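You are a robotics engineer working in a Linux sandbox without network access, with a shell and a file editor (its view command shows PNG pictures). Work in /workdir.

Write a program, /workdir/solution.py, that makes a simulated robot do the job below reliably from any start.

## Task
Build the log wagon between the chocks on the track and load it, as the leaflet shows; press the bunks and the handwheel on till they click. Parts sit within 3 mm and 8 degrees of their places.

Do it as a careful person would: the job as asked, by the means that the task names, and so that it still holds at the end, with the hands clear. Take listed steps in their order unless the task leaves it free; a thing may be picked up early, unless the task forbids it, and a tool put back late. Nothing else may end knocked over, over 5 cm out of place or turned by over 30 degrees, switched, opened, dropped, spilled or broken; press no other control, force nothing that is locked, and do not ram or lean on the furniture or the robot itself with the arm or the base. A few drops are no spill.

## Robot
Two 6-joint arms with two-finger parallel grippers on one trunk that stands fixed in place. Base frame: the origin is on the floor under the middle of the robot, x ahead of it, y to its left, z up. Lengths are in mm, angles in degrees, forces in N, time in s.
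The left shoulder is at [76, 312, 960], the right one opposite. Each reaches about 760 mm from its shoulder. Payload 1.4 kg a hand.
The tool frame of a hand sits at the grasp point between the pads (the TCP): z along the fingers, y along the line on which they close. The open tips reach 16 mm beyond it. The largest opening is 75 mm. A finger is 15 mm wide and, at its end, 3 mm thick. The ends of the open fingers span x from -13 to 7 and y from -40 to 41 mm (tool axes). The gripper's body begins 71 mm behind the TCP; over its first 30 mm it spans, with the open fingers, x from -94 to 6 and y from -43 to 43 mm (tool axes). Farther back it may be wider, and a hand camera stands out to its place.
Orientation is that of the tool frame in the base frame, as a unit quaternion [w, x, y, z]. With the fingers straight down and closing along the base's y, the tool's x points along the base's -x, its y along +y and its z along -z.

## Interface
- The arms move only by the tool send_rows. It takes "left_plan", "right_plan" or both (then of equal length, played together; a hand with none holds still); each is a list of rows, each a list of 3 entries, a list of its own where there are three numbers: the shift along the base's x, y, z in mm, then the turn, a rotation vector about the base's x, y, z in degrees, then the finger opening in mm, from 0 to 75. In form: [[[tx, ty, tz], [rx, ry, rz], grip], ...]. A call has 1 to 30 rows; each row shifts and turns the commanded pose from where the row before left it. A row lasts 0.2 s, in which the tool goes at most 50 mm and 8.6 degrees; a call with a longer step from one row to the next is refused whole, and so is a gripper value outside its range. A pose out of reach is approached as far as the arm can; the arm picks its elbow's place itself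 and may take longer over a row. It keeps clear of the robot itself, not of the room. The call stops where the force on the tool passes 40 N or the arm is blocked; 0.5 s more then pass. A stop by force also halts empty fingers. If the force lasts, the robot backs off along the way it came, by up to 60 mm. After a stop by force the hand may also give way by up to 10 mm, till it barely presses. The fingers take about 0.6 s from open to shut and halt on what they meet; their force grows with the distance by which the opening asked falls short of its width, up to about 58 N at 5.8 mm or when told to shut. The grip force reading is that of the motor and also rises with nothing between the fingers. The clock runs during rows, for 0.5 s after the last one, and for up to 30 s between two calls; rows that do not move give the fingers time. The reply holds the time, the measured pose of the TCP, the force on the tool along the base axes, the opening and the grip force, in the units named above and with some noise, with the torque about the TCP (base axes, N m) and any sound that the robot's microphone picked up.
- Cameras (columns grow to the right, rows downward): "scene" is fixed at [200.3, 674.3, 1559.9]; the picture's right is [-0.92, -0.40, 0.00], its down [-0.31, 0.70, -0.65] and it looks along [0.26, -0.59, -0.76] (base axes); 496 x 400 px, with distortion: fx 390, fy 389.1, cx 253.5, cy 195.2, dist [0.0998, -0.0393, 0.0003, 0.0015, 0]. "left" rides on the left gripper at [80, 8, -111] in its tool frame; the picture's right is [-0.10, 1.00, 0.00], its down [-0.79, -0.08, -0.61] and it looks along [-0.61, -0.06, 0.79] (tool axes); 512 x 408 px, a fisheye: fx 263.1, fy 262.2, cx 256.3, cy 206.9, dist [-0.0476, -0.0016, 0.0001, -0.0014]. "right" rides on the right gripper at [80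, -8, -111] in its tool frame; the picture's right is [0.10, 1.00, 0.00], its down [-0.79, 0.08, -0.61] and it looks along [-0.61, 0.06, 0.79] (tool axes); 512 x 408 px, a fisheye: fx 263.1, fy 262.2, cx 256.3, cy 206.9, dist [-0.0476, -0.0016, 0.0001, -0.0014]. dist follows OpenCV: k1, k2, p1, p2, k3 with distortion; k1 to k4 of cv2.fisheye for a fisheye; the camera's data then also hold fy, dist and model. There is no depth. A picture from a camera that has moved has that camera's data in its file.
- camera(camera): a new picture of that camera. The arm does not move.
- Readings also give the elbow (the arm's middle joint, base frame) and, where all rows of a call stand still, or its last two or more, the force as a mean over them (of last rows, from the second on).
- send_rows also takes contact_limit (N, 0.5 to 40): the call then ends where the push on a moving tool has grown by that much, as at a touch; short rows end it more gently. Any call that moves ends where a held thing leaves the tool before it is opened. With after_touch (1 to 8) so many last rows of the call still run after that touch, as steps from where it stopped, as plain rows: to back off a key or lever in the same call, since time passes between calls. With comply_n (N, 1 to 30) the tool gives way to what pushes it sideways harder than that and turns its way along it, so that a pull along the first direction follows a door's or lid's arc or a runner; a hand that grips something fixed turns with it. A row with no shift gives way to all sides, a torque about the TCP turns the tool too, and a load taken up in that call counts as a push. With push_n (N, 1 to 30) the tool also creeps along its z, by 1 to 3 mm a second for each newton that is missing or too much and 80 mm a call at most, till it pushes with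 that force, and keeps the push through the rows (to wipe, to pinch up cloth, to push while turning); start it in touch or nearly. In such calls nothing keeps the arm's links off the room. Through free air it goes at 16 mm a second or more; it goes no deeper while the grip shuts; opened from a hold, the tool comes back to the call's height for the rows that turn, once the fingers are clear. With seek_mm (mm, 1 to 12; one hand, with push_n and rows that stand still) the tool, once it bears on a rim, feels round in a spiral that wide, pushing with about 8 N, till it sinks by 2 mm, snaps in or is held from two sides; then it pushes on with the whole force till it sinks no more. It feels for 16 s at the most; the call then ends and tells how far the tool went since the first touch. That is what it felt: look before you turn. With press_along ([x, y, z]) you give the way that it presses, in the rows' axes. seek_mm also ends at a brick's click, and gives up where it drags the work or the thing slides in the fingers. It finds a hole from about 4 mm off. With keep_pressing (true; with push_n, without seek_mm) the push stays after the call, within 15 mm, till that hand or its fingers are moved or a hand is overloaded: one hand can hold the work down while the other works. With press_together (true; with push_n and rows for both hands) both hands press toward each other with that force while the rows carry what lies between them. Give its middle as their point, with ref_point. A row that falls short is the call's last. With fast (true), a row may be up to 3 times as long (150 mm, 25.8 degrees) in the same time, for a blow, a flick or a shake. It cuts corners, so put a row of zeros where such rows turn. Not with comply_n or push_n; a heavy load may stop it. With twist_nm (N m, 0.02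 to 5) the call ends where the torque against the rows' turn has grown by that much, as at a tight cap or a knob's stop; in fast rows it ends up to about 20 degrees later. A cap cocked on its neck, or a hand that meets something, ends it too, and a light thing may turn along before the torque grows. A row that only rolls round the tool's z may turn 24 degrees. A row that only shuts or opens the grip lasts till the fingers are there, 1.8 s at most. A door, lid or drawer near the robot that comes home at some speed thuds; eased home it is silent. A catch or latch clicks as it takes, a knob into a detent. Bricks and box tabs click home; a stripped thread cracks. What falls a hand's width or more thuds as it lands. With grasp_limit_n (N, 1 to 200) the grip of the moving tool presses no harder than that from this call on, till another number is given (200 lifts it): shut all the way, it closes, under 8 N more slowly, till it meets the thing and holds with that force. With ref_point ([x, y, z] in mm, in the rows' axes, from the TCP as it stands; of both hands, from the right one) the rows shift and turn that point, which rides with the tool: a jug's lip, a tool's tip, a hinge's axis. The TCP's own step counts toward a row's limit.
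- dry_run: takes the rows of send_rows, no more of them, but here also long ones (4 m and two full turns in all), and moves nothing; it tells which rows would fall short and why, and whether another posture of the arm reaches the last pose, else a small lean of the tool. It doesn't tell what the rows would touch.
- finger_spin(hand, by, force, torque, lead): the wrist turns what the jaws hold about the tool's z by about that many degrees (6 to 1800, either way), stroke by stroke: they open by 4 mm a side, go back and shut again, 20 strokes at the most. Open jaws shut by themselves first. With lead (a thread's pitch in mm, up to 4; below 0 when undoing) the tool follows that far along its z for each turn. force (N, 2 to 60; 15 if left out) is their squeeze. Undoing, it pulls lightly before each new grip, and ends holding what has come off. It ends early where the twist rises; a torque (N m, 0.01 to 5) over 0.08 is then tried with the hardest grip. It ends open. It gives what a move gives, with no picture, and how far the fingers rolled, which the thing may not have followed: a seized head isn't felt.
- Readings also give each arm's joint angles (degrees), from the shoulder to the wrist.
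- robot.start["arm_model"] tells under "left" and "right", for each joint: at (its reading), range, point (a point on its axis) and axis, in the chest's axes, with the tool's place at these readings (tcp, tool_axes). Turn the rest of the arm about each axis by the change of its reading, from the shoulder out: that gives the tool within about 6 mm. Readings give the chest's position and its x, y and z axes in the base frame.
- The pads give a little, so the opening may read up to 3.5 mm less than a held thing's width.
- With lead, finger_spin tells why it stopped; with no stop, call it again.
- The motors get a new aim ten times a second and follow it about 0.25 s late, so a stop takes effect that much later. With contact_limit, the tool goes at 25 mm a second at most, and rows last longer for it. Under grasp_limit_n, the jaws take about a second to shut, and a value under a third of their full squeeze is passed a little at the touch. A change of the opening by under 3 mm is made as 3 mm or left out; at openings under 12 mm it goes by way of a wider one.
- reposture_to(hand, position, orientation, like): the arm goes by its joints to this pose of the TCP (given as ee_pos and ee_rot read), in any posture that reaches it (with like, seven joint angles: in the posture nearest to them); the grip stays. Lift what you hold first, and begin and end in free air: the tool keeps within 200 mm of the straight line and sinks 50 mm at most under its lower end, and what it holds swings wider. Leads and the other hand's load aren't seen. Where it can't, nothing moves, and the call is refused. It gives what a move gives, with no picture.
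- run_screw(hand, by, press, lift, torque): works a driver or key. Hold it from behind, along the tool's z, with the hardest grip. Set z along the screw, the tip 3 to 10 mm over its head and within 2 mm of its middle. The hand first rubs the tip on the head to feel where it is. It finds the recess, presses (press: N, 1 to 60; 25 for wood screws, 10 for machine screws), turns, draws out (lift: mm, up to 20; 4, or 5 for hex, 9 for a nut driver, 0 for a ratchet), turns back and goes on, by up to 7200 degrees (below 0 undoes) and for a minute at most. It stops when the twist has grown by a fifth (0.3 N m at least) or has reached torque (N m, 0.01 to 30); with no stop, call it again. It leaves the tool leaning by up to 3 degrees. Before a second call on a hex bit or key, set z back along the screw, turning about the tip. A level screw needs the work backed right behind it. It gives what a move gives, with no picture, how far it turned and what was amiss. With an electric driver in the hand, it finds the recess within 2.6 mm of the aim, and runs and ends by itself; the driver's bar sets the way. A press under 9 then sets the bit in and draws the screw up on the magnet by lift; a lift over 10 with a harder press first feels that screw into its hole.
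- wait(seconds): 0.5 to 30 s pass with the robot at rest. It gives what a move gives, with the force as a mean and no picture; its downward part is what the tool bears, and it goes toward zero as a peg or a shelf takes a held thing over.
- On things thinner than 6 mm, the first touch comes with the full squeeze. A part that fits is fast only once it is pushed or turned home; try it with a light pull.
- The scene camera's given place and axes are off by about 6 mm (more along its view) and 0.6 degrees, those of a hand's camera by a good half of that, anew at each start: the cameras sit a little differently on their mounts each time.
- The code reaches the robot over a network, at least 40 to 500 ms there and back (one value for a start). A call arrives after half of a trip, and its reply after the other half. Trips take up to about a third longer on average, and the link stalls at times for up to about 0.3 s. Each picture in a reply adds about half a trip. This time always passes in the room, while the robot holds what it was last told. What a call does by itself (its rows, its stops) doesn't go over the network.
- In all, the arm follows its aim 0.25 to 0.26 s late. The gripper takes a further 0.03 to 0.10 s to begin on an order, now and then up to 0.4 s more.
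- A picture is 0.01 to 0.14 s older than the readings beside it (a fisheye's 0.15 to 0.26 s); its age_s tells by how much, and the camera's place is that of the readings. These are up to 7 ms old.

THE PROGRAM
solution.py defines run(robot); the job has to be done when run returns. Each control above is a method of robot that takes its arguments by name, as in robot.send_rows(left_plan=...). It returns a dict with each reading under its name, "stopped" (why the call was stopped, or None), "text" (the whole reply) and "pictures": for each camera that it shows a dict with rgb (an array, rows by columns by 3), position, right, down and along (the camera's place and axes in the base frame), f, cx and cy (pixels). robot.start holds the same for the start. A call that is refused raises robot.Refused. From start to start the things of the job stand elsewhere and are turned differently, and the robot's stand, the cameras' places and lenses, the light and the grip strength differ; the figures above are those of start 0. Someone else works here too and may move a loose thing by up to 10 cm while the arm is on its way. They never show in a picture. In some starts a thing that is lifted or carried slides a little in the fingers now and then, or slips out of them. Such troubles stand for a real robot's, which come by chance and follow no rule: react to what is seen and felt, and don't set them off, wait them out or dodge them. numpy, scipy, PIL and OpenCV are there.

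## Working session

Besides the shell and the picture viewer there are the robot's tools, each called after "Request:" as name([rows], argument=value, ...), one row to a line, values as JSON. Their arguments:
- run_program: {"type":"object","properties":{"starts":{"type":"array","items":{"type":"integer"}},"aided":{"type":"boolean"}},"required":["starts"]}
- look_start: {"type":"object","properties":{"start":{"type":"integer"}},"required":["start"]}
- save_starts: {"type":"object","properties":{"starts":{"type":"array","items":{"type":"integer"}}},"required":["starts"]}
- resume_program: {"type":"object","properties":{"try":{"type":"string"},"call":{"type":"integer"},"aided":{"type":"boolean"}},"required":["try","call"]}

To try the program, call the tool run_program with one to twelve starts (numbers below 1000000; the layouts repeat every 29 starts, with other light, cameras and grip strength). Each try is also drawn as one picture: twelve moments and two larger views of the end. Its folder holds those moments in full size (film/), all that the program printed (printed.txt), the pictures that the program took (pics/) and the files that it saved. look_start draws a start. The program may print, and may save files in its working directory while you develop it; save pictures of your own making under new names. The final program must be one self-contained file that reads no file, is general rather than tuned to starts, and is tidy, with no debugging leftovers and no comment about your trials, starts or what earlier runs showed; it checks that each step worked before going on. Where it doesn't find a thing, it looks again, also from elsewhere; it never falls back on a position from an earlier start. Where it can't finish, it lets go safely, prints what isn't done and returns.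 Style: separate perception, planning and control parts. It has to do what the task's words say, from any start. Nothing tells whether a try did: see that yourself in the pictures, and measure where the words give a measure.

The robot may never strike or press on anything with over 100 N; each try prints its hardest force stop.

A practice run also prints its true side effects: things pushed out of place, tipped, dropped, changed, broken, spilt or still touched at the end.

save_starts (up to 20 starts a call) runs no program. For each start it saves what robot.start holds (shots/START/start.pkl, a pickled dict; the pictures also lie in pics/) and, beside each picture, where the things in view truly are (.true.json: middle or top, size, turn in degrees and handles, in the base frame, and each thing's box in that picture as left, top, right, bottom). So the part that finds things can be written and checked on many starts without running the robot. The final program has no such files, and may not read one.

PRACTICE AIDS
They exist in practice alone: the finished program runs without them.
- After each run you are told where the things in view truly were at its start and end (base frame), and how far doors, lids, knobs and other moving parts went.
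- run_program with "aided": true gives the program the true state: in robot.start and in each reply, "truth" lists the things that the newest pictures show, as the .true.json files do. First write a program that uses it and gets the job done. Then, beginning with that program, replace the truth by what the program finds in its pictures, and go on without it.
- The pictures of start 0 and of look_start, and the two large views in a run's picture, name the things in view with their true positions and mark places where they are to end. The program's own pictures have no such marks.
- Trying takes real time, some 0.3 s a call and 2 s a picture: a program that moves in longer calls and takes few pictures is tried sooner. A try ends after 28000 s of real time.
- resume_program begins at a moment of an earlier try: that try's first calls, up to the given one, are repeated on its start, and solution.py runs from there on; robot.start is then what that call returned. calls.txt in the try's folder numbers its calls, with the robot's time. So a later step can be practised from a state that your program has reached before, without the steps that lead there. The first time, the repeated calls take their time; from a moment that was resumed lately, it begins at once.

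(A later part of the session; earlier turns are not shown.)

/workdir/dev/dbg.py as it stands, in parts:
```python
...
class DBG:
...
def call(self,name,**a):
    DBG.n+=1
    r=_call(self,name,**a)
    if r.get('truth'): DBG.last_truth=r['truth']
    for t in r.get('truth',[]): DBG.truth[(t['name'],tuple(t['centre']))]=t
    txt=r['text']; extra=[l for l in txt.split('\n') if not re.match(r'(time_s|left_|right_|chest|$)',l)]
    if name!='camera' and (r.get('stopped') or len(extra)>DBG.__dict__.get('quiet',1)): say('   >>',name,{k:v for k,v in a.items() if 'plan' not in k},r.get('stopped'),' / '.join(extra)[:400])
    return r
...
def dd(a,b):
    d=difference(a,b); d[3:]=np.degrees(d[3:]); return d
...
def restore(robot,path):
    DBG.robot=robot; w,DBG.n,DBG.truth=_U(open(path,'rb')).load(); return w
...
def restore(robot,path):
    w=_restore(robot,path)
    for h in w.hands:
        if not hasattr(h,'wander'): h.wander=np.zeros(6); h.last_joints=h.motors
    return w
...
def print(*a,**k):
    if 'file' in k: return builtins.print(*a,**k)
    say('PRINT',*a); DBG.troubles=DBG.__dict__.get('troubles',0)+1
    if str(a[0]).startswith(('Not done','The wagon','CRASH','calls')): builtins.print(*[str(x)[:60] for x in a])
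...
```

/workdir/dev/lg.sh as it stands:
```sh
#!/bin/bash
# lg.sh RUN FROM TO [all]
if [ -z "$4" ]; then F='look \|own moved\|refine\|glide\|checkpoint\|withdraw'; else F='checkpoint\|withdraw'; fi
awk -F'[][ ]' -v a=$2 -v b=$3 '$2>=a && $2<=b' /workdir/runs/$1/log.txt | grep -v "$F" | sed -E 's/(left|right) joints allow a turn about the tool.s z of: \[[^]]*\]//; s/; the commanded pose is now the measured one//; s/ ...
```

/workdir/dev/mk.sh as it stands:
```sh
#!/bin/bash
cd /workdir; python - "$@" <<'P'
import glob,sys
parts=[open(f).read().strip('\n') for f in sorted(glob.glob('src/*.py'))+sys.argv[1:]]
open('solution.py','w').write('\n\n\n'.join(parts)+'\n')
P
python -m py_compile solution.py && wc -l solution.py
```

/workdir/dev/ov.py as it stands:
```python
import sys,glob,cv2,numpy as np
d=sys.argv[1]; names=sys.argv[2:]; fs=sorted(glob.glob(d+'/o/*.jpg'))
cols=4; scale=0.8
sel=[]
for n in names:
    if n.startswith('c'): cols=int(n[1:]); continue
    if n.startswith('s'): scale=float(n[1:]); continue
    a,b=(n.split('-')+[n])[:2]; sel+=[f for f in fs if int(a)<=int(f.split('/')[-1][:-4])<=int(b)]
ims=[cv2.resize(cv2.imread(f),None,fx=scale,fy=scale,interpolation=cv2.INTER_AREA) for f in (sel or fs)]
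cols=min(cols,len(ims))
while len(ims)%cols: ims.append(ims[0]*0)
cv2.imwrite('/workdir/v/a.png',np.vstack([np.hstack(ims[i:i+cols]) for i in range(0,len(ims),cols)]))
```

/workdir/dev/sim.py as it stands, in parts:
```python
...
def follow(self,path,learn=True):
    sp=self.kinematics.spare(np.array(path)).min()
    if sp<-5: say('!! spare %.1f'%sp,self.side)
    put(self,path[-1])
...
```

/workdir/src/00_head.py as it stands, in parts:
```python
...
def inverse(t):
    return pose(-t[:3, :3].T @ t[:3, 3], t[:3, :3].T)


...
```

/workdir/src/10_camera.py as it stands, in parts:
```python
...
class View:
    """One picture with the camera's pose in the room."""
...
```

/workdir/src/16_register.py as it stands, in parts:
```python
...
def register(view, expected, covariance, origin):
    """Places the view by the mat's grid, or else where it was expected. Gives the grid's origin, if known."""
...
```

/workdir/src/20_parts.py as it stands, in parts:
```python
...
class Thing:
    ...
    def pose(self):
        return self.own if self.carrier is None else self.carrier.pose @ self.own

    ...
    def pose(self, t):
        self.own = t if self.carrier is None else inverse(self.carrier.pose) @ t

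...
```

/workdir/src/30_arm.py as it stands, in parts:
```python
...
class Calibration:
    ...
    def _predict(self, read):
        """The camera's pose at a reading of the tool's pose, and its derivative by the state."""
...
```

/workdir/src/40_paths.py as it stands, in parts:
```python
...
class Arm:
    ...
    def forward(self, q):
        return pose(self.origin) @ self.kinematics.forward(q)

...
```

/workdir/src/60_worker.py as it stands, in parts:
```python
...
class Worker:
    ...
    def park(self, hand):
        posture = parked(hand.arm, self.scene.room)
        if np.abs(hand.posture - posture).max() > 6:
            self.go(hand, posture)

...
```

Request:
resume_program(try="040_start24", call=187)

```text
start 24: the program ran to its end; ended at 526 s after 170 calls; force stops 0; side effects: none; picture: runs/042_start24/film.png
truly, at the start (base frame, mm): wheelset middle [417.0, -25.0, 764.0], turned -129.0 degrees; wheelset middle [447.0, -132.0, 768.0], turned -86.0 degrees; wagon frame middle [526.0, 453.0, 785.0], turned 0.0 degrees; knuckle coupler middle [557.0, 365.0, 756.0], turned -90.0 degrees; knuckle coupler middle [776.0, 391.0, 748.0], turned -51.0 degrees; stake middle [403.0, 366.0, 783.0], turned -90.0 degrees; stake middle [440.0, 365.0, 783.0], turned -90.0 degrees; stake middle [477.0, 365.0, 783.0], turned -90.0 degrees; stake middle [514.0, 365.0, 783.0], turned -90.0 degrees; log middle [644.0, -132.0, 765.0], turned -86.0 degrees; log middle [588.0, -136.0, 765.0], turned -86.0 degrees; log middle [532.0, -140.0, 765.0], turned -86.0 degrees; log bunk middle [451.0, -186.0, 757.0], turned -86.0 degrees; log bunk middle [454.0, -234.0, 757.0], turned -86.0 degrees; brake handwheel middle [702.0, 370.0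, 748.0], turned -144.0 degrees; wheel and log board middle [530.0, -140.0, 748.0], turned -86.0 degrees
truly, at the end (base frame, mm): wheelset middle [586.0, 203.0, 784.0], turned -90.0 degrees; wheelset middle [586.0, 99.0, 784.0], turned -90.0 degrees; wagon frame middle [526.0, 453.0, 785.0], turned 0.0 degrees; knuckle coupler middle [557.0, 365.0, 756.0], turned -90.0 degrees; knuckle coupler middle [776.0, 391.0, 748.0], turned -51.0 degrees; stake middle [403.0, 366.0, 783.0], turned -90.0 degrees; stake middle [440.0, 365.0, 783.0], turned -90.0 degrees; stake middle [477.0, 365.0, 783.0], turned -90.0 degrees; stake middle [514.0, 365.0, 783.0], turned -90.0 degrees; log middle [644.0, -132.0, 765.0], turned -86.0 degrees; log middle [588.0, -136.0, 765.0], turned -86.0 degrees; log middle [532.0, -140.0, 765.0], turned -86.0 degrees; log bunk middle [451.0, -186.0, 757.0], turned -86.0 degrees; log bunk middle [454.0, -234.0, 757.0], turned -86.0 degrees; brake handwheel middle [702.0, 370.0, 748.0], turned -144.0 degrees; wheel and log board middle [530.0, -140.0, 748.0], turned -86.0 degrees
side 50 aim 50.1 [51.2, 51.2, 51.2, 51.1, 51.1] [ 0.   0.7 -1.3]
side 42 aim 41.9 [44.2, 44.2, 44.2, 44.2, 44.2] [-4.8 -0.1 -0.5]
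side 38 aim 37.9 [39.6, 39.6, 39.5, 39.5, 39.5] [-5.1 -0.2 -0.3]
side 35 aim 34.9 [38.6, 38.6, 38.6, 38.5, 38.5] [-5.9  0.7 -0.8]
side 32 aim 31.9 [35.3, 35.3, 35.2, 35.2, 35.2] [-5.4  0.9 -0.5]
side 29 aim 28.9 [33.2, 33.2, 33.1, 33.1, 33.1] [-4.8  0.7  0.1]
side 26 aim 25.9 [28.7, 28.7, 28.7, 28.7, 28.1] [ 2.6 -1.  -0.2]
side 23 aim 22.9 [24.3, 24.3, 24.3, 24.3, 24.4] [ 3.6 -0.2  0. ]
side 26 aim 26.1 [30.1, 30.1, 30.1, 30.1, 30.0] [-3.3  1.6  0. ]
side 29 aim 28.9 [31.2, 31.2, 31.2, 31.2, 31.2] [-1.2  0.2  0.5]
side 32 aim 32.1 [34.3, 34.3, 34.3, 34.3, 34.3] [0.1 0.7 0. ]
side 35 aim 35.1 [37.3, 37.3, 37.3, 37.3, 37.2] [ 0.9  0.3 -0.1]
side 38 aim 38.1 [41.0, 41.1, 41.1, 41.1, 41.1] [ 4.4  0.3 -0.1]
side 42 aim 42.1 [43.5, 43.5, 43.5, 43.5, 43.6] [ 5.1 -1.1 -0.2]
flat 50 aim 50.1 [51.6, 51.6, 51.6, 51.6, 51.6] [-1.5  1.4  0.5]
flat 42 aim 41.9 [43.7, 43.7, 43.7, 43.7, 43.6] [-5.   3.  -0.3]
flat 38 aim 37.9 [39.5, 39.5, 39.5, 39.5, 39.4] [-5.3  3.6 -0.5]
flat 35 aim 34.9 [36.2, 36.2, 36.2, 36.1, 36.1] [-4.6  2.8  0.3]
flat 32 aim 31.9 [33.3, 33.3, 33.3, 33.3, 33.3] [-5.3  3.1 -0.8]
flat 29 aim 28.9 [29.8, 29.8, 29.8, 29.8, 29.8] [-3.1  0.8  0.2]
flat 26 aim 25.9 [27.7, 27.7, 27.7, 27.7, 27.7] [-1.5 -0.6  1.1]
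flat 23 aim 22.9 [26.4, 26.4, 26.4, 26.4, 26.4] [-0.7  0.2  0.8]
flat 26 aim 25.9 [26.9, 26.9, 26.9, 26.9, 26.9] [ 1.  -0.8 -1.1]
flat 29 aim 29.1 [29.6, 29.6, 29.6, 29.6, 29.6] [-1.9  0.7  0.4]
flat 32 aim 32.1 [32.8, 32.8, 32.8, 32.8, 32.8] [-0.3  0.4 -0.1]
flat 35 aim 35.1 [37.3, 37.3, 37.3, 37.3, 37.3] [ 3.5 -1.9 -1.4]
flat 38 aim 38.1 [40.1, 40.1, 40.2, 40.2, 40.2] [ 5.  -2.7  0. ]
flat 42 aim 42.1 [43.6, 43.7, 43.7, 43.7, 43.7] [ 4.7 -3.2  0.3]
```

```bash
cd /workdir; cat > /tmp/main.py <<'E'
def run(robot):
    DBG.robot=robot; w=restore(robot,'../040_start24/cp_0187.pkl'); w.link.reading=robot.start
    w.park(w.right)
    h=w.left
    def shot():
        r=w.link.call("camera", camera='left'); v=View(r["pictures"]['left'], h.lens, h.opening); p0=v.pose.copy()
        cam=h.calibration._predict(h.read)[0]; v.screens=w.right.solids; v.mount=h.calibration.mount
        register(v,cam,np.diag(np.r_[[6.]*3,np.radians([2.]*3)]**2),w.scene.origin)
        builtins.print('   t %.1f'%r['time_s'],'left_ee_pos' in r,w.link.reading['left_joint angles'][3],'%.2f'%v.share,np.round(dd(v.pose@inverse(v.mount),cam@inverse(v.mount)),1),'pic-read',np.round(dd(p0,h.kinematics.forward(h.motors)@h.nominal_mount),1)[:3],r['pictures']['left'].get('age_s'))
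    for tag,base in (('side',[9.5,62,37.6,66.6,56,-78]),):
        for beta in (50,38,32,26,20,26,32):
            q=np.array(base,float); q[1]-=(beta-37.6)/2+3; q[3]-=(beta-37.6)/2-3; q[2]=beta
            try: h.follow(np.linspace(h.joints,q,int(np.abs(q-h.joints).max()/3)+2)[1:])
            except Trouble as t: builtins.print(t)
            builtins.print(beta,'aim %.1f'%h.aim[2],'t',w.link.reading['time_s'],w.link.reading['left_joint angles'][3])
            shot(); shot(); w.link.call('wait',seconds=0.6); shot()
E
dev/mk.sh dev/dbg.py /tmp/main.py
```

```text
2869 solution.py
```

Request:
resume_program(try="040_start24", call=187)

```text
start 24: the program crashed; ended at 314 s after 4 calls; force stops 0; side effects: none; picture: runs/043_start24/film.png
truly, at the start (base frame, mm): wheelset middle [417.0, -25.0, 764.0], turned -129.0 degrees; wheelset middle [447.0, -132.0, 768.0], turned -86.0 degrees; wagon frame middle [526.0, 453.0, 785.0], turned 0.0 degrees; knuckle coupler middle [557.0, 365.0, 756.0], turned -90.0 degrees; knuckle coupler middle [776.0, 391.0, 748.0], turned -51.0 degrees; stake middle [403.0, 366.0, 783.0], turned -90.0 degrees; stake middle [440.0, 365.0, 783.0], turned -90.0 degrees; stake middle [477.0, 365.0, 783.0], turned -90.0 degrees; stake middle [514.0, 365.0, 783.0], turned -90.0 degrees; log middle [644.0, -132.0, 765.0], turned -86.0 degrees; log middle [588.0, -136.0, 765.0], turned -86.0 degrees; log middle [532.0, -140.0, 765.0], turned -86.0 degrees; log bunk middle [451.0, -186.0, 757.0], turned -86.0 degrees; log bunk middle [454.0, -234.0, 757.0], turned -86.0 degrees; brake handwheel middle [702.0, 370.0, 748.0], turned -144.0 degrees; wheel and log board middle [530.0, -140.0, 748.0], turned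 -86.0 degrees
truly, at the end (base frame, mm): wheelset middle [586.0, 203.0, 784.0], turned -90.0 degrees; wheelset middle [586.0, 99.0, 784.0], turned -90.0 degrees; wagon frame middle [526.0, 453.0, 785.0], turned 0.0 degrees; knuckle coupler middle [557.0, 365.0, 756.0], turned -90.0 degrees; knuckle coupler middle [776.0, 391.0, 748.0], turned -51.0 degrees; stake middle [403.0, 366.0, 783.0], turned -90.0 degrees; stake middle [440.0, 365.0, 783.0], turned -90.0 degrees; stake middle [477.0, 365.0, 783.0], turned -90.0 degrees; stake middle [514.0, 365.0, 783.0], turned -90.0 degrees; log middle [644.0, -132.0, 765.0], turned -86.0 degrees; log middle [588.0, -136.0, 765.0], turned -86.0 degrees; log middle [532.0, -140.0, 765.0], turned -86.0 degrees; log bunk middle [451.0, -186.0, 757.0], turned -86.0 degrees; log bunk middle [454.0, -234.0, 757.0], turned -86.0 degrees; brake handwheel middle [702.0, 370.0, 748.0], turned -144.0 degrees; chocked track middle [585.0, 150.0, 758.0], turned -90.0 degrees
50 aim 50.6 t 314.1 50.8
Traceback (most recent call last):
  File "solution.py", line 2869, in run
    shot(); shot(); w.link.call('wait',seconds=0.6); shot()
    ~~~~^^
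  File "solution.py", line 2862, in shot
    builtins.print('   t %.1f'%r['time_s'],'left_ee_pos' in r,w.link.reading['left_joint angles'][3],'%.2f'%v.share,np.round(dd(v.pose@inverse(v.mount),cam@inverse(v.mount)),1),'pic-read',np.round(dd(p0,h.kinematics.forward(h.motors)@h.nominal_mount),1)[:3],r['pictures']['left'].get('age_s'))
                               ~^^^^^^^^^^
KeyError: 'time_s'
```

```bash
cd /workdir; sed -i "s/'   t %.1f'%r\['time_s'\],'left_ee_pos' in r,/'   ',/" /tmp/main.py; dev/mk.sh dev/dbg.py /tmp/main.py
```

```text
2869 solution.py
```

Request:
resume_program(try="040_start24", call=187)

```text
start 24: the program ran to its end; ended at 335 s after 37 calls; force stops 0; side effects: none; picture: runs/044_start24/film.png
truly, at the start (base frame, mm): wheelset middle [417.0, -25.0, 764.0], turned -129.0 degrees; wheelset middle [447.0, -132.0, 768.0], turned -86.0 degrees; wagon frame middle [526.0, 453.0, 785.0], turned 0.0 degrees; knuckle coupler middle [557.0, 365.0, 756.0], turned -90.0 degrees; knuckle coupler middle [776.0, 391.0, 748.0], turned -51.0 degrees; stake middle [403.0, 366.0, 783.0], turned -90.0 degrees; stake middle [440.0, 365.0, 783.0], turned -90.0 degrees; stake middle [477.0, 365.0, 783.0], turned -90.0 degrees; stake middle [514.0, 365.0, 783.0], turned -90.0 degrees; log middle [644.0, -132.0, 765.0], turned -86.0 degrees; log middle [588.0, -136.0, 765.0], turned -86.0 degrees; log middle [532.0, -140.0, 765.0], turned -86.0 degrees; log bunk middle [451.0, -186.0, 757.0], turned -86.0 degrees; log bunk middle [454.0, -234.0, 757.0], turned -86.0 degrees; brake handwheel middle [702.0, 370.0, 748.0], turned -144.0 degrees; wheel and log board middle [530.0, -140.0, 748.0], turned -86.0 degrees
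truly, at the end (base frame, mm): wheelset middle [586.0, 203.0, 784.0], turned -90.0 degrees; wheelset middle [586.0, 99.0, 784.0], turned -90.0 degrees; wagon frame middle [526.0, 453.0, 785.0], turned 0.0 degrees; knuckle coupler middle [557.0, 365.0, 756.0], turned -90.0 degrees; knuckle coupler middle [776.0, 391.0, 748.0], turned -51.0 degrees; stake middle [403.0, 366.0, 783.0], turned -90.0 degrees; stake middle [440.0, 365.0, 783.0], turned -90.0 degrees; stake middle [477.0, 365.0, 783.0], turned -90.0 degrees; stake middle [514.0, 365.0, 783.0], turned -90.0 degrees; log middle [644.0, -132.0, 765.0], turned -86.0 degrees; log middle [588.0, -136.0, 765.0], turned -86.0 degrees; log middle [532.0, -140.0, 765.0], turned -86.0 degrees; log bunk middle [451.0, -186.0, 757.0], turned -86.0 degrees; log bunk middle [454.0, -234.0, 757.0], turned -86.0 degrees; brake handwheel middle [702.0, 370.0, 748.0], turned -144.0 degrees; chocked track middle [585.0, 150.0, 758.0], turned -90.0 degrees
50 aim 50.8 t 313.8 51.0
    51.0 0.97 [ 1.5  1.7  0.3  0.2 -0.4  0. ] pic-read [ 2.3  0.6 -0.8] 0.25
    51.0 0.96 [ 1.3  1.5  0.5  0.1 -0.5 -0.2] pic-read [ 2.5  0.6 -0.8] 0.24
    51.0 0.97 [ 1.1  1.5  0.6  0.2 -0.5 -0. ] pic-read [ 2.   0.4 -0.4] 0.234
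38 aim 38.0 t 317.4 38.9
    38.9 0.97 [ 0.9  1.   0.5  0.2 -0.6 -0.1] pic-read [ 2.2  0.4 -0.6] 0.258
    38.9 0.97 [ 0.2  1.1  0.4  0.1 -0.5 -0.1] pic-read [ 2.2  0.2 -0.3] 0.258
    38.7 0.97 [ 0.6  1.6  0.2  0.1 -0.6 -0.1] pic-read [ 2.3  0.5 -0.9] 0.241
32 aim 31.4 t 320.6 31.4
    31.4 0.96 [-0.9  2.   0.4  0.2 -0.7 -0. ] pic-read [ 2.4  0.3 -0.5] 0.255
    31.4 0.97 [-1.3  2.1 -0.   0.2 -0.6 -0. ] pic-read [ 2.4  0.4 -0.5] 0.232
    31.5 0.97 [-1.3  2.1  1.   0.2 -0.7 -0.1] pic-read [ 2.6  0.3 -0.5] 0.248
26 aim 25.9 t 323.7 25.3
    25.3 0.96 [ 3.9  0.9  7.7 -0.2 -2.3 -0.2] pic-read [ 2.6  0.5 -0.7] 0.262
    25.3 0.96 [-0.2  1.5  3.5 -0.1 -1.4 -0.2] pic-read [ 1.4  0.8 -2.9] 0.242
    26.2 0.97 [-4.7  2.4 -2.   0.2 -0.4 -0.1] pic-read [ 2.1  0.6 -0.5] 0.235
20 aim 19.6 t 326.9 20.2
    20.2 0.97 [-1.1  1.9  7.4 -0.2 -2.3 -0.2] pic-read [ 2.4  0.5 -1.1] 0.249
    20.2 0.96 [-2.8  1.9  4.2 -0.1 -1.8 -0.2] pic-read [ 2.4  0.5 -1. ] 0.239
    20.5 0.96 [-9.   3.3 -2.7  0.1 -0.4 -0.2] pic-read [ 2.3  0.2 -0.5] 0.236
26 aim 28.2 t 329.8 28.6
    28.6 0.97 [-20.6   5.2 -22.1   0.8   3.3  -0.1] pic-read [ 2.1  0.5 -0.3] 0.252
    28.6 0.97 [-19.8   5.2 -22.8   0.8   3.5  -0.1] pic-read [ 1.8  0.5 -0.5] 0.256
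    28.3 0.96 [-3.4  2.3  0.1  0.1 -0.5 -0.1] pic-read [ 2.5  0.7 -0.6] 0.249
32 aim 31.7 t 332.8 31.2
    31.2 0.96 [-1.1  2.   0.5  0.  -0.7 -0.1] pic-read [ 2.4  0.3 -0.4] 0.262
    31.2 0.97 [-1.5  1.9  0.7  0.1 -0.6 -0.1] pic-read [ 2.2  0.3 -0.4] 0.242
    31.1 0.97 [-1.3  1.9  0.6  0.1 -0.5 -0.1] pic-read [ 2.6  0.3 -0.5] 0.249
```

```bash
cd /workdir; W=190 dev/lg.sh 040_start26 408 520 | head -40;  W=190 dev/lg.sh 040_start26 430 470 a | grep -v "^[0-9]* look" | head -30; rm -f v/a.png; python3 dev/ov.py runs/040_start26 430-500 s0.55 c5 | tail -1
```

```text
408 run RESULT left bunk [ 0.18 -0.06 0.45] 0.5
408 PLAN right bunk [ 258.85 -398.66 751.16] right cost 9.8 take [ 0.03 -0.17 -0.98] 21 put [ 0.17 0.84 -0.52] 20 stage [ 335.34 -113.31 742. ] 2.7s
421 take opening 13.3
434 let_go [-0.5 1.1 -1.6]
435 set_down None
435 PLAN right bunk [ 336.07 -116.97 748.48] right cost 0.3 take [ 0.19 0.03 -0.98] 34 put [ 0.18 -0. -0.98] 26 stage None 0.1s
448 take opening 17.4
462 align [0.05 0.2 8.25] 0.2
471 lower 4 [-0.17 0.53 8.01] 1.3 [-0.9 -1.1 11.5]
472 >> send_rows {'push_n': 25, 'press_along': [0, 0, -1], 'seek_mm': 3} None / the right tool went since the first touch: [0.1, 0.3, 0.0]
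472 press right (25,) 1 [-2.5 -2.7 10.4]
473 press right (30,) 1 [-0.1 -2. 29.3]
474 press right (30,) 1 [-0.7 -2. 30.6]
475 ease right [-1.4 -1.1 4.7] [455.86 -63.66 844.63]
484 align [-0.19 -0.4 9.67] 0.4
494 lower 4 [0.22 0.2 8.15] 0.4 [ 2.2 1. 13.4]
495 >> send_rows {'push_n': 25, 'press_along': [0, 0, -1], 'seek_mm': 3} None / the right tool went since the first touch: [0.2, 0.5, 0.0]
495 press right (25,) 1 [-1.5 -2.5 9.7]
496 press right (30,) 1 [-2. -1.2 30. ]
497 press right (30,) 1 [-2. -0.5 30.4]
498 ease right [-4.5 -2.7 1.3] [456.24 -64.01 845.25]
509 align [0.15 0.59 8.09] 0.3
517 lower 4 [0.14 0.98 8.28] 0.5 [2.9 2.8 6.8]
518 >> send_rows {'push_n': 25, 'press_along': [0, 0, -1], 'seek_mm': 3} None / the right tool went since the first touch: [0.1, 0.3, -0.1]
518 press right (25,) 1 [-2.7 -2.6 9.4]
519 press right (30,) 1 [-1.9 -1.5 30. ]
520 press right (30,) 1 [-1.7 -2.5 30.3]
432 glide right left 0.1 off [0.16 0.08] F [-0.4 0.7 1.6] 6 calls
434 let_go [-0.5 1.1 -1.6]
435 bunk 0.68/130 own moved [ 0.66 -3.56 -0.51 1.52 -0.81 0.02] at [ 336.17 -116.78 741.49]
435 set_down None
435 PLAN right bunk [ 336.07 -116.97 748.48] right cost 0.3 take [ 0.19 0.03 -0.98] 34 put [ 0.18 -0. -0.98] 26 stage None 0.1s
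438 bunk 0.61/114 own moved [-0.94 -1.52 0.07 -0.59 0.03 1.11] at [ 335.23 -118.3 741.56]
441 bunk 0.64/114 own moved [-0.02 -0.03 -0.02 -0.2 0.2 0.01] at [ 335.21 -118.34 741.54]
445 glide right left -0.4 off [0.03 0.1 ] F [-1.2 0.4 1.9] 4 calls
448 bunk 0.55/89 own moved [ 0.8 0.13 0.31 0.2 0.35 -0.53] at [ 333.78 -117.93 765.36]
448 take opening 17.4
452 bunk 0.46/89 0.49/120 own moved [-0.14 -0.15 0.44 0.27 -0.06 -0.05] at [458.89 -65.87 843.66]
452 frame 0.74/562 0.71/417 own moved [-0.07 0.07 -0.44 -0.06 0.42 0.12] at [456.16 -12.4 774.07]
455 bunk 0.44/90 0.47/120 own moved [ 0.19 -0.13 0.18 0.29 0.14 0.02] at [455.59 -64.74 830.62]
455 frame 0.70/550 0.64/367 own moved [ 0.09 -0.22 0.21 -0.2 -0.32 -0.13] at [455.88 -12.42 774.29]
457 glide right left -0.0 off [-0.56 -0.56] F [-3.3 -2.7 -0.2] 2 calls
462 glide right left -1.3 off [ 0.2 -0.05] F [0.3 0.4 1.7] 5 calls
462 align [0.05 0.2 8.25] 0.2
469 glide right left 2.5 off [-0.18 0.2 ] F [-0.9 -1.1 11.5] 7 calls
```

View /workdir/v/a.png

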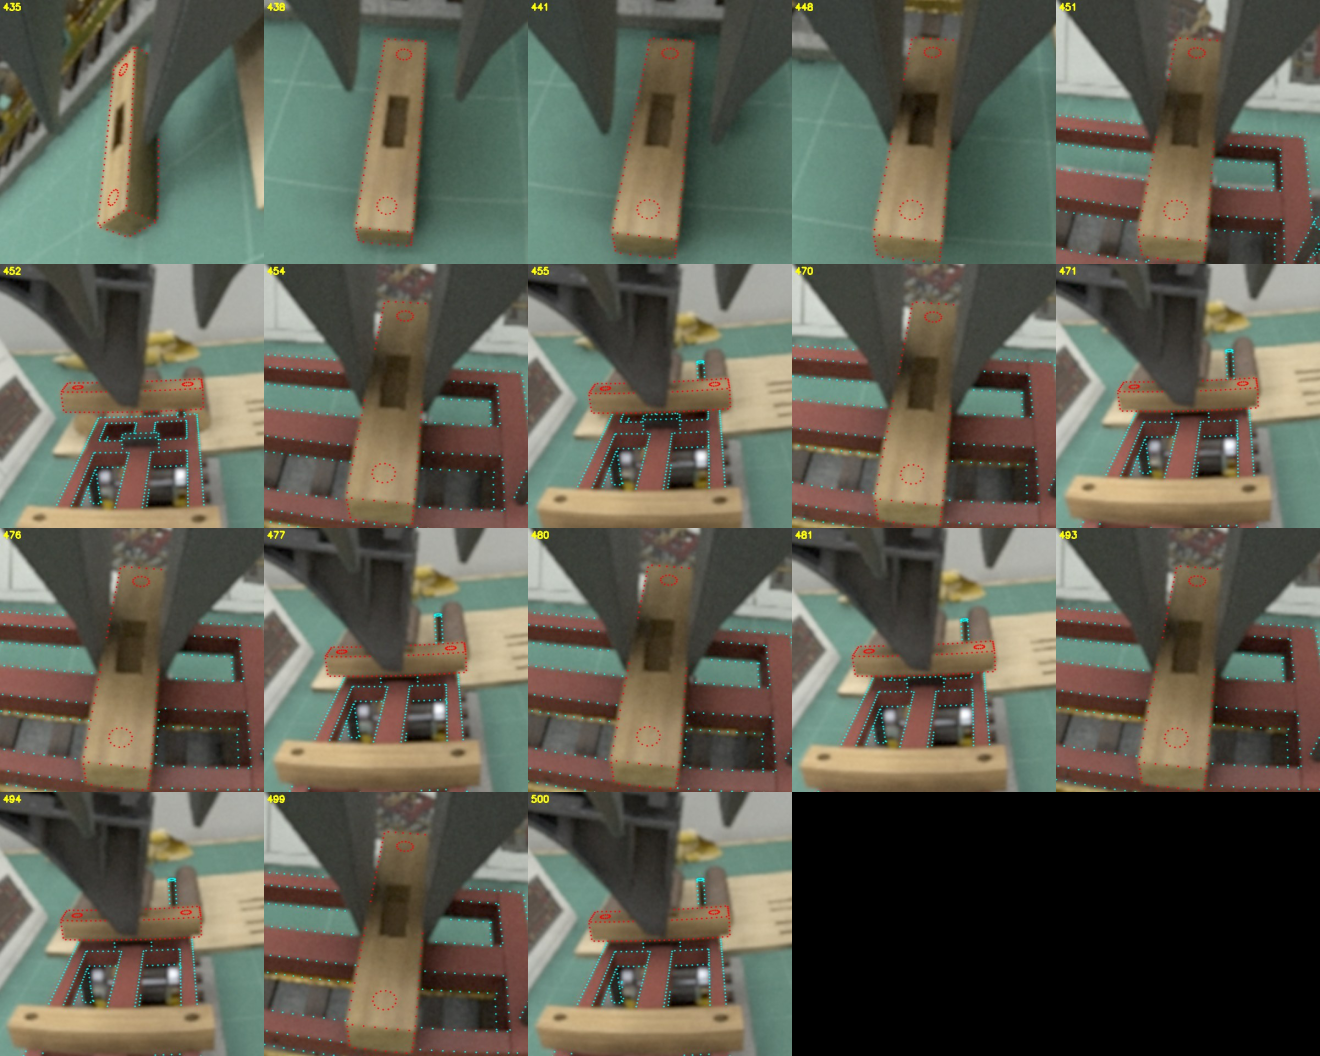

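```bash
cd /workdir; cat src/22_find.py
```

```text
# ======================================================================================================
# Perception: finding things
# ======================================================================================================

# Colours beside the mat's, as (log red/green, log blue/green, log green): in the light, in shade, and their spread.
PAINTS = {"mat": ((0.0, 0.0, 0.2), (0.04, -0.03, -0.8), 0.06), "board": ((0.5, -0.09, 0.5), (0.55, -0.2, -0.6), 0.028),
          "oak": ((0.6, -0.22, 0.25), (0.68, -0.45, -0.8), 0.028), "bark": ((0.57, -0.01, -0.3), (0.65, -0.25, -1.4), 0.028),
          "red": ((0.98, 0.05, -0.5), (1.22, -0.33, -1.8), 0.09), "black": ((0.46, 0.11, -0.6), (0.55, -0.2, -1.6), 0.035),
          "brass": ((0.42, -0.33, -0.3), (0.64, -1.0, -0.2), 0.06), "steel": ((0.39, 0.16, 0.7), (0.42, 0.08, -0.45), 0.035)}


def paint_shares(view):
    """For each paint a picture of how likely each pixel is to show it (0 to 255)."""
    logs = np.log(view.tone + 3)
    logs -= np.median(logs[view.mat], 0) if view.mat.sum() > 500 else np.log([82, 116, 92], dtype=np.float32)
    colour = np.stack([logs[..., 0] - logs[..., 1], 0.6 * (logs[..., 2] - logs[..., 1]), 0.2 * logs[..., 1]])
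    grain = (0.5 * view.noise / (view.tone[..., 1] + 3)) ** 2
    odds = {}
    for name, (lit, shaded, spread) in PAINTS.items():
        lit, shaded = np.float32([lit, shaded]) * np.float32([1, 0.6, 0.2])
        off, way = colour - lit[:, None, None], shaded - lit
        off -= np.clip(np.tensordot(way / (way @ way), off, 1), 0, 1) * way[:, None, None]
        odds[name] = (1 + (off ** 2).sum(0) / (spread ** 2 + grain) / 6) ** -5
    total = sum(odds.values()) + 0.03
    odds["dark"] = odds["bark"] + odds["black"]
    return {name: (255 * value / total).astype(np.uint8) for name, value in odds.items()}


def open_sight(view):
    """A picture that is 255 where the camera sees past its own hand."""
    rays = view.lens.pixel_rays[2::4, 2::4]
    points = apply(view.pose, 400 * rays.reshape(-1, 3))
    free = view.shows(view.project(points)) & ~view.fingers_hide(points)
    free = cv2.erode(255 * free.reshape(rays.shape[:2]).astype(np.uint8), np.ones((2, 2), np.uint8))
    return cv2.resize(free, (view.lens.width, view.lens.height))


def evidence(views, points, paint):
    """How far the views agree that each point has the paint (0 to 1), and how many of them see it."""
    padded = np.resize(points, (len(points) // 500 + 1, 500, 3)).astype(np.float32)
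    total, seen = np.zeros((2, *padded.shape[:2]), np.float32)
    for view in views:
        if view.paints is None:
            view.paints, view.sight = paint_shares(view), open_sight(view)
        local = (padded - view.pose[:3, 3].astype(np.float32)) @ view.pose[:3, :3].astype(np.float32)
        pixels = view.lens.project(local)
        weight = sample(view.sight, pixels) / (255 + (local ** 2).sum(2) ** 2 / 1e8)
        total, seen = total + weight * sample(view.paints[paint], pixels) / 255, seen + weight
    return (total / (seen + 0.3)).ravel()[:len(points)], seen.ravel()[:len(points)]


def scattered(body, grain, low, high, count):
    """Points, spread evenly, whose distance from the body lies between low and high."""
    hull = sharp_edges(body, 10.0)[:, 0]
    axes = [np.arange(a - high, b + high, grain * 0.7) for a, b in zip(hull.min(0), hull.max(0))]
    points = np.stack(np.meshgrid(*axes), -1).reshape(-1, 3)
    distance = body.distance(points)
    return thinned(points[(distance > low) & (distance < high)], count)


def painted(body, paint, grain, count, halo=0.6):
    """Marks that tell a body of one paint: points within it that have the paint, and points round it that don't."""
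    return [(scattered(body, grain, -99, -0.25 * grain, count), paint, 1.0),
            (scattered(body, grain, 1.5 * grain, 2.2 * grain, count), paint, -halo)]


def edging(half_x, half_y, z, count=40):
    """Marks that tell a slab on the mat by its rim."""
    def rim(grown, height):
        x, y = half_x + grown, half_y + grown
        corners = np.array([(x, y, height), (-x, y, height), (-x, -y, height), (x, -y, height)])
        return np.concatenate([np.linspace(corners[k - 1], corners[k], count // 4, endpoint=False) for k in range(4)])

    return [(rim(9, 0), "mat", 0.6), (rim(-6, z), "mat", -0.6)]


def stances(tilts, step, sweep=360):
    """Turns of a thing that stands at each (axis, angle) of tilt and faces each way."""
    return [about(EZ, yaw) @ about(axis, angle) for axis, angle in tilts for yaw in range(0, sweep, step)]


def rolled(kind, axis, angles):
    return [pose(kind.centre) @ spun(axis, angle) @ pose(-kind.centre) for angle in angles]


Look = collections.namedtuple("Look", "grain marks stances likenesses play least paint")
LEVEL = [(EX, 0)]
RAILS = np.array([(x, 24 * side, 25) for x in np.linspace(-130, 130, 14) for side in SIDES])
RIM = circle(np.array([0, 0, 10.5]), 11.7, 6.0)[0]
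LOOKS = {
    TRACK: Look(5, edging(140, 55, 10) + [(RAILS, "brass", 1.0)], stances(LEVEL, 3, 180), [np.eye(4)], 0.01, 0.35, 0.55),
    LEAFLET: Look(7, edging(97, 210, 1), [about(EZ, yaw) for yaw in range(-15, 16, 3)], [np.eye(4)], 0.5, 0.25, 0.0),
    LOG_BOARD: Look(6, edging(110, 145, 8) + [(edging(98, 133, 8)[1][0], "board", 0.5)], stances(LEVEL, 3, 180),
                    [np.eye(4)], 0.01, 0.4, 0.44),
    FRAME_BOARD: Look(6, edging(90, 145, 8) + [(edging(86, 141, 8)[1][0], "board", 0.5)], stances(LEVEL, 3, 180),
                      turnings(EZ, 180), 0.01, 0.4, 0.46),
    FRAME: Look(4, painted(union(box(both_ways(100), y, (31, 42)) for y in ((-38, -30), (-7, 7), (30, 38))), "red", 4, 45)
                + [(np.array([(98 * s, y, 38) for s in SIDES for y in (-20, 20)]), "red", 0.3)]
                + [(np.array([(s * STAFF[0], s * STAFF[1], z) for z in (56, 62, 68)]), "dark", 0.3 * s) for s in SIDES],
                stances(LEVEL, 4, 180), turnings(EZ, 180), 8, 0.5, 0.5),
    LOG: Look(4, painted(LOG.shape.body, "dark", 4, 30), stances(LEVEL, 6, 180) + stances([(EY, 12)], 8), [np.eye(4)], 8, 0.4, 0.2),
    STAKE: Look(2.5, painted(cylinder((0, 0, 10), (0, 0, 60), 3.6), "black", 2.5, 16),
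                [np.eye(3)] + stances([(EY, 12)], 60) + stances([(EY, a) for a in (65, 78, 90, 102)], 9),
                [np.eye(4), *rolled(STAKE, EX, [180])], 10, 0.5, 0.2),
    COUPLER: Look(2.5, painted(COUPLER.shape.body, "black", 2.5, 20), stances(LEVEL, 12, 180) + stances([(EY, 20)], 15),
                  [flip @ roll for flip in turnings(EZ, 180) for roll in rolled(COUPLER, EX, (0, 90, 180, 270))], 15, 0.5, 0.15),
    HANDWHEEL: Look(2.5, [(np.r_[RIM, [(0, 0, 11), (0, 0, 8)]], "brass", 1.0), (RIM * [1.7, 1.7, 1], "brass", -1.0)],
                    [np.eye(3)] + stances([(EY, 35)], 45), [np.eye(4), pose((0, 0, 20.5), about(EX, 180))], 15, 0.4, 0.2),
    BUNK: Look(3, painted(BUNK.shape.body, "oak", 3, 26) + [(np.array([(0, 35 * s, 14) for s in SIDES]), "dark", 0.2)],
               stances(LEVEL, 8, 180) + stances([(EX, 10), (EX, 22)], 8),
               rolled(BUNK, EY, (0, 25, -25, 65, -65, 90, -90, 180)), 12, 0.55, 0.3),
    WHEELSET: Look(2.5, [(np.array([(0, y, 1) for y in (-35, -31, -16, -8, 0, 8, 16, 31, 35)]), "steel", 0.8),
                         (np.array([(x, 24.5 * s, 15 - abs(x) / 4) for s in SIDES for x in (-5, 0, 5)]), "steel", 0.4),
                         (np.array([(x, y, 1) for x in (-9, 9) for y in (-10, 0, 10)]), "steel", -0.8),
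                         (np.array([(0, y, z) for y in (-44, 44) for z in (0, 9)] + [(0, 0, 12)]), "steel", -0.5)],
                   stances(LEVEL, 10, 180) + stances([(EX, a) for a in (12, 25)], 10)
                   + stances([(EX, a) for a in (45, 68, 85)], 18), [np.eye(4)], 12, 0.33, 0.38),
}


def sunk(kind, t, others, depth):
    """Whether a thing would reach into other solids even if it were so much higher. A stake may stand in a hole."""
    raised = apply(t, kind.shape.skin) + (depth + kind.depth * (kind is STAKE)) * EZ
    return kind not in LANDMARKS and (others.distance(raised) < -2.5).mean() > 0.02


def likely_poses(kind, views, low, high, taken, count):
    """Poses at which the paints tell of such a thing, the likeliest first.

    Its origin is sought between low and high in x and y, its lowest point between them in z."""
    look = LOOKS[kind]
    marks = np.concatenate([points for points, _, _ in look.marks])
    margin = np.linalg.norm(marks, axis=1).max() + look.grain
    lifts = np.array([-(kind.shape.hull @ rot[2]).min() * (look.play >= 1) for rot in look.stances])
    heights = np.array([marks @ rot[2] + lift for rot, lift in zip(look.stances, lifts)])
    corner = np.r_[low[:2] - margin, low[2] + min(heights.min(), lifts.min()) - 2 * look.grain]
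    top = np.r_[high[:2] + margin, high[2] + max(heights.max(), lifts.max()) + 2 * look.grain]
    x, y, z = (np.arange(a, b + look.grain, look.grain) for a, b in zip(corner, top))
    grid = np.stack(np.meshgrid(z, y, x, indexing="ij")[::-1], -1).reshape(-1, 3)
    volumes = {(paint, False): evidence(views, grid, paint)[0] for paint in {paint for _, paint, _ in look.marks}}
    for paint, _ in list(volumes):
        volume = volumes[paint, True] = volumes[paint, False].copy()
        lit = np.nonzero(volume > 0.15)[0]
        for part in np.array_split(lit, len(lit) // 2000 + 1) if len(lit) else ():
            volume[part[taken.distance(grid[part]) < 1.5]] = 0
    layer, strides = len(x) * len(y), np.array([1, len(x), len(x) * len(y)])
    best, which, level = np.full(layer, -9.0, np.float32), np.zeros(layer, int), np.zeros(layer, int)
    for k, (rot, lift) in enumerate(zip(look.stances, lifts)):
        first, last = np.round((np.array([low[2], high[2]]) + lift - z[0]) / look.grain).astype(int)
        score = np.zeros((last + 1 - first) * layer, np.float32)
        for points, paint, weight in look.marks:
            starts = first * layer + np.round(points @ rot.T / look.grain).astype(int) @ strides
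            total = np.zeros_like(score)
            for start in starts:
                total += volumes[paint, weight > 0][start:start + len(score)]
            score += np.float32(weight / len(points)) * total
        score = score.reshape(-1, layer) * (0.85 + 0.15 * abs(rot[2, 2]))
        better = score.max(0) > best
        best[better], which[better], level[better] = score.max(0)[better], k, first + score[:, better].argmax(0)
    best[~((grid[:layer, :2] >= low[:2]) & (grid[:layer, :2] <= high[:2])).all(1)] = -9
    found = []
    while len(found) < count and best.max() > max(0.06, 0.2 * found[0][0] if found else 0):
        cell = best.argmax()
        t, radius = pose(grid[cell + level[cell] * layer], look.stances[which[cell]]), 2 * look.grain
        if not sunk(kind, t, taken, 1.6 * look.grain):
            found.append((best[cell], t))
            radius = max(3 * look.grain, 0.3 * margin)
        best[np.linalg.norm(grid[:layer, :2] - grid[cell, :2], axis=1) < radius] = -9
    return [t for _, t in found]


def paint_score(kind, t, views):
    return sum(weight * evidence(views, apply(t, points), paint)[0].mean() for points, paint, weight in LOOKS[kind].marks)


def best_views(views, point, count=5):
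    """The nearest and surest views that show a point."""
    point = np.array([point])
    showing = [view for view in views if view.shows(view.project(point))[0] and not view.fingers_hide(point)[0]]
    return sorted(showing, key=lambda view: np.linalg.norm(view.pose[:3, 3] - point) + 250 * view.doubt(point[0]))[:count]


def slides(kind, t, shares):
    """The pose moved both ways along the thing's length, by these shares of it."""
    sizes = np.ptp(kind.shape.hull, axis=0)
    return [t @ pose(side * share * sizes * (sizes == sizes.max())) for share in shares for side in SIDES]


def refine(kind, t, views, others):
    """The best fit of the kind's shape near a likely pose, or near one that looks alike, resting on something."""
    look, others = LOOKS[kind], others.near(t[:3, 3], 220)
    spread = [2 * look.grain] * 2 + [min(look.play, 2 * look.grain), look.play, look.play, 12]
    prior = spread_prior(spread)

    def merit(fit):
        skin = apply(fit.pose, kind.shape.skin)
        afloat = abs(min(others.distance(skin).min(), skin[:, 2].min() - MAT_Z))
        upright = fit.pose[2, 2] * (kind in (BUNK, COUPLER, HANDWHEEL))
        return fit.support + 0.3 * paint_score(kind, fit.pose, views) + 0.02 * upright - 0.015 * np.clip(afloat - 1.5, 0, 8)

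    def alike(first):
        return [first @ other for other in look.likenesses if kind is not STAKE or (first @ other)[2, 2] > -0.5]

    fit = best_fit(kind.shape, alike(t if look.play >= 1 else pose((*t[:2, 3], MAT_Z), t[:3, :3])), views, prior, others, merit)
    for _ in range(3):
        if fit.support < look.least - 0.2 or paint_score(kind, fit.pose, views) < look.paint - 0.15:
            break
        middle = pose(apply(fit.pose, kind.centre))
        steps = [side * step for step in np.diag(spread) * [0.7, 0.7, 0.7, *[np.pi / 180] * 3] for side in SIDES
                 if np.abs(step).max() > 0.1 and look.play >= 1 or step[:2].any()]
        guesses = alike(fit.pose) + slides(kind, fit.pose, (0.05, 0.12) if look.play >= 1 else ())
        guesses += [nudged(middle, step) @ inverse(middle) @ fit.pose for step in steps]
        fit, before = max(best_fit(kind.shape, guesses, views, prior, others, merit), fit, key=merit), fit
        if merit(fit) < merit(before) + 0.02:
            break
    fit.merit = merit(fit)
    return fit


def apart(kind, poses, others):
    """Those of the poses at which a thing would lie neither in other solids nor in one at an earlier pose."""
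    kept = []
    for t in poses:
        if (others.distance(apply(t, LOOKS[kind].marks[0][0])) < 0).mean() < 0.2:
            kept.append(t)
            others = others + kind.shape.body.at(t)
    return kept


def find(kind, views, low, high, count, others, hints=()):
    """Up to so many things of a kind between two corners, apart from the other things' solids.

    Gives their poses, and the spots where there seemed to be one though no fit bore it out."""
    look, rated, doubtful = LOOKS[kind], [], []
    for t in [*hints] or likely_poses(kind, views, np.array(low, float), np.array(high, float), others, 2 * count + 7):
        sure = [other for merit, other in rated if merit > look.least + 0.3]
        if len(apart(kind, sure, others)) >= count and len(rated) + len(doubtful) > count:
            break
        if any(gap(kind.nearest(t, other), other)[0] < 0.6 * kind.radius
               and (kind.shape.body.at(other).distance(apply(t, look.marks[0][0])) < 2).mean() > 0.3 for other in sure):
            continue
        near = best_views(views, apply(t, kind.centre))
        fit = refine(kind, t, near, others) if len(near) >= 2 else Fit(t)
        if sunk(kind, fit.pose, others, 2.0):
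            continue
        if fit.support > look.least and paint_score(kind, fit.pose, near) > look.paint:
            rated.append((fit.merit, fit.pose))
        else:
            doubtful.append(apply(t, kind.centre))
    return apart(kind, [t for _, t in sorted(rated, key=lambda entry: -entry[0])], others)[:count], doubtful
```

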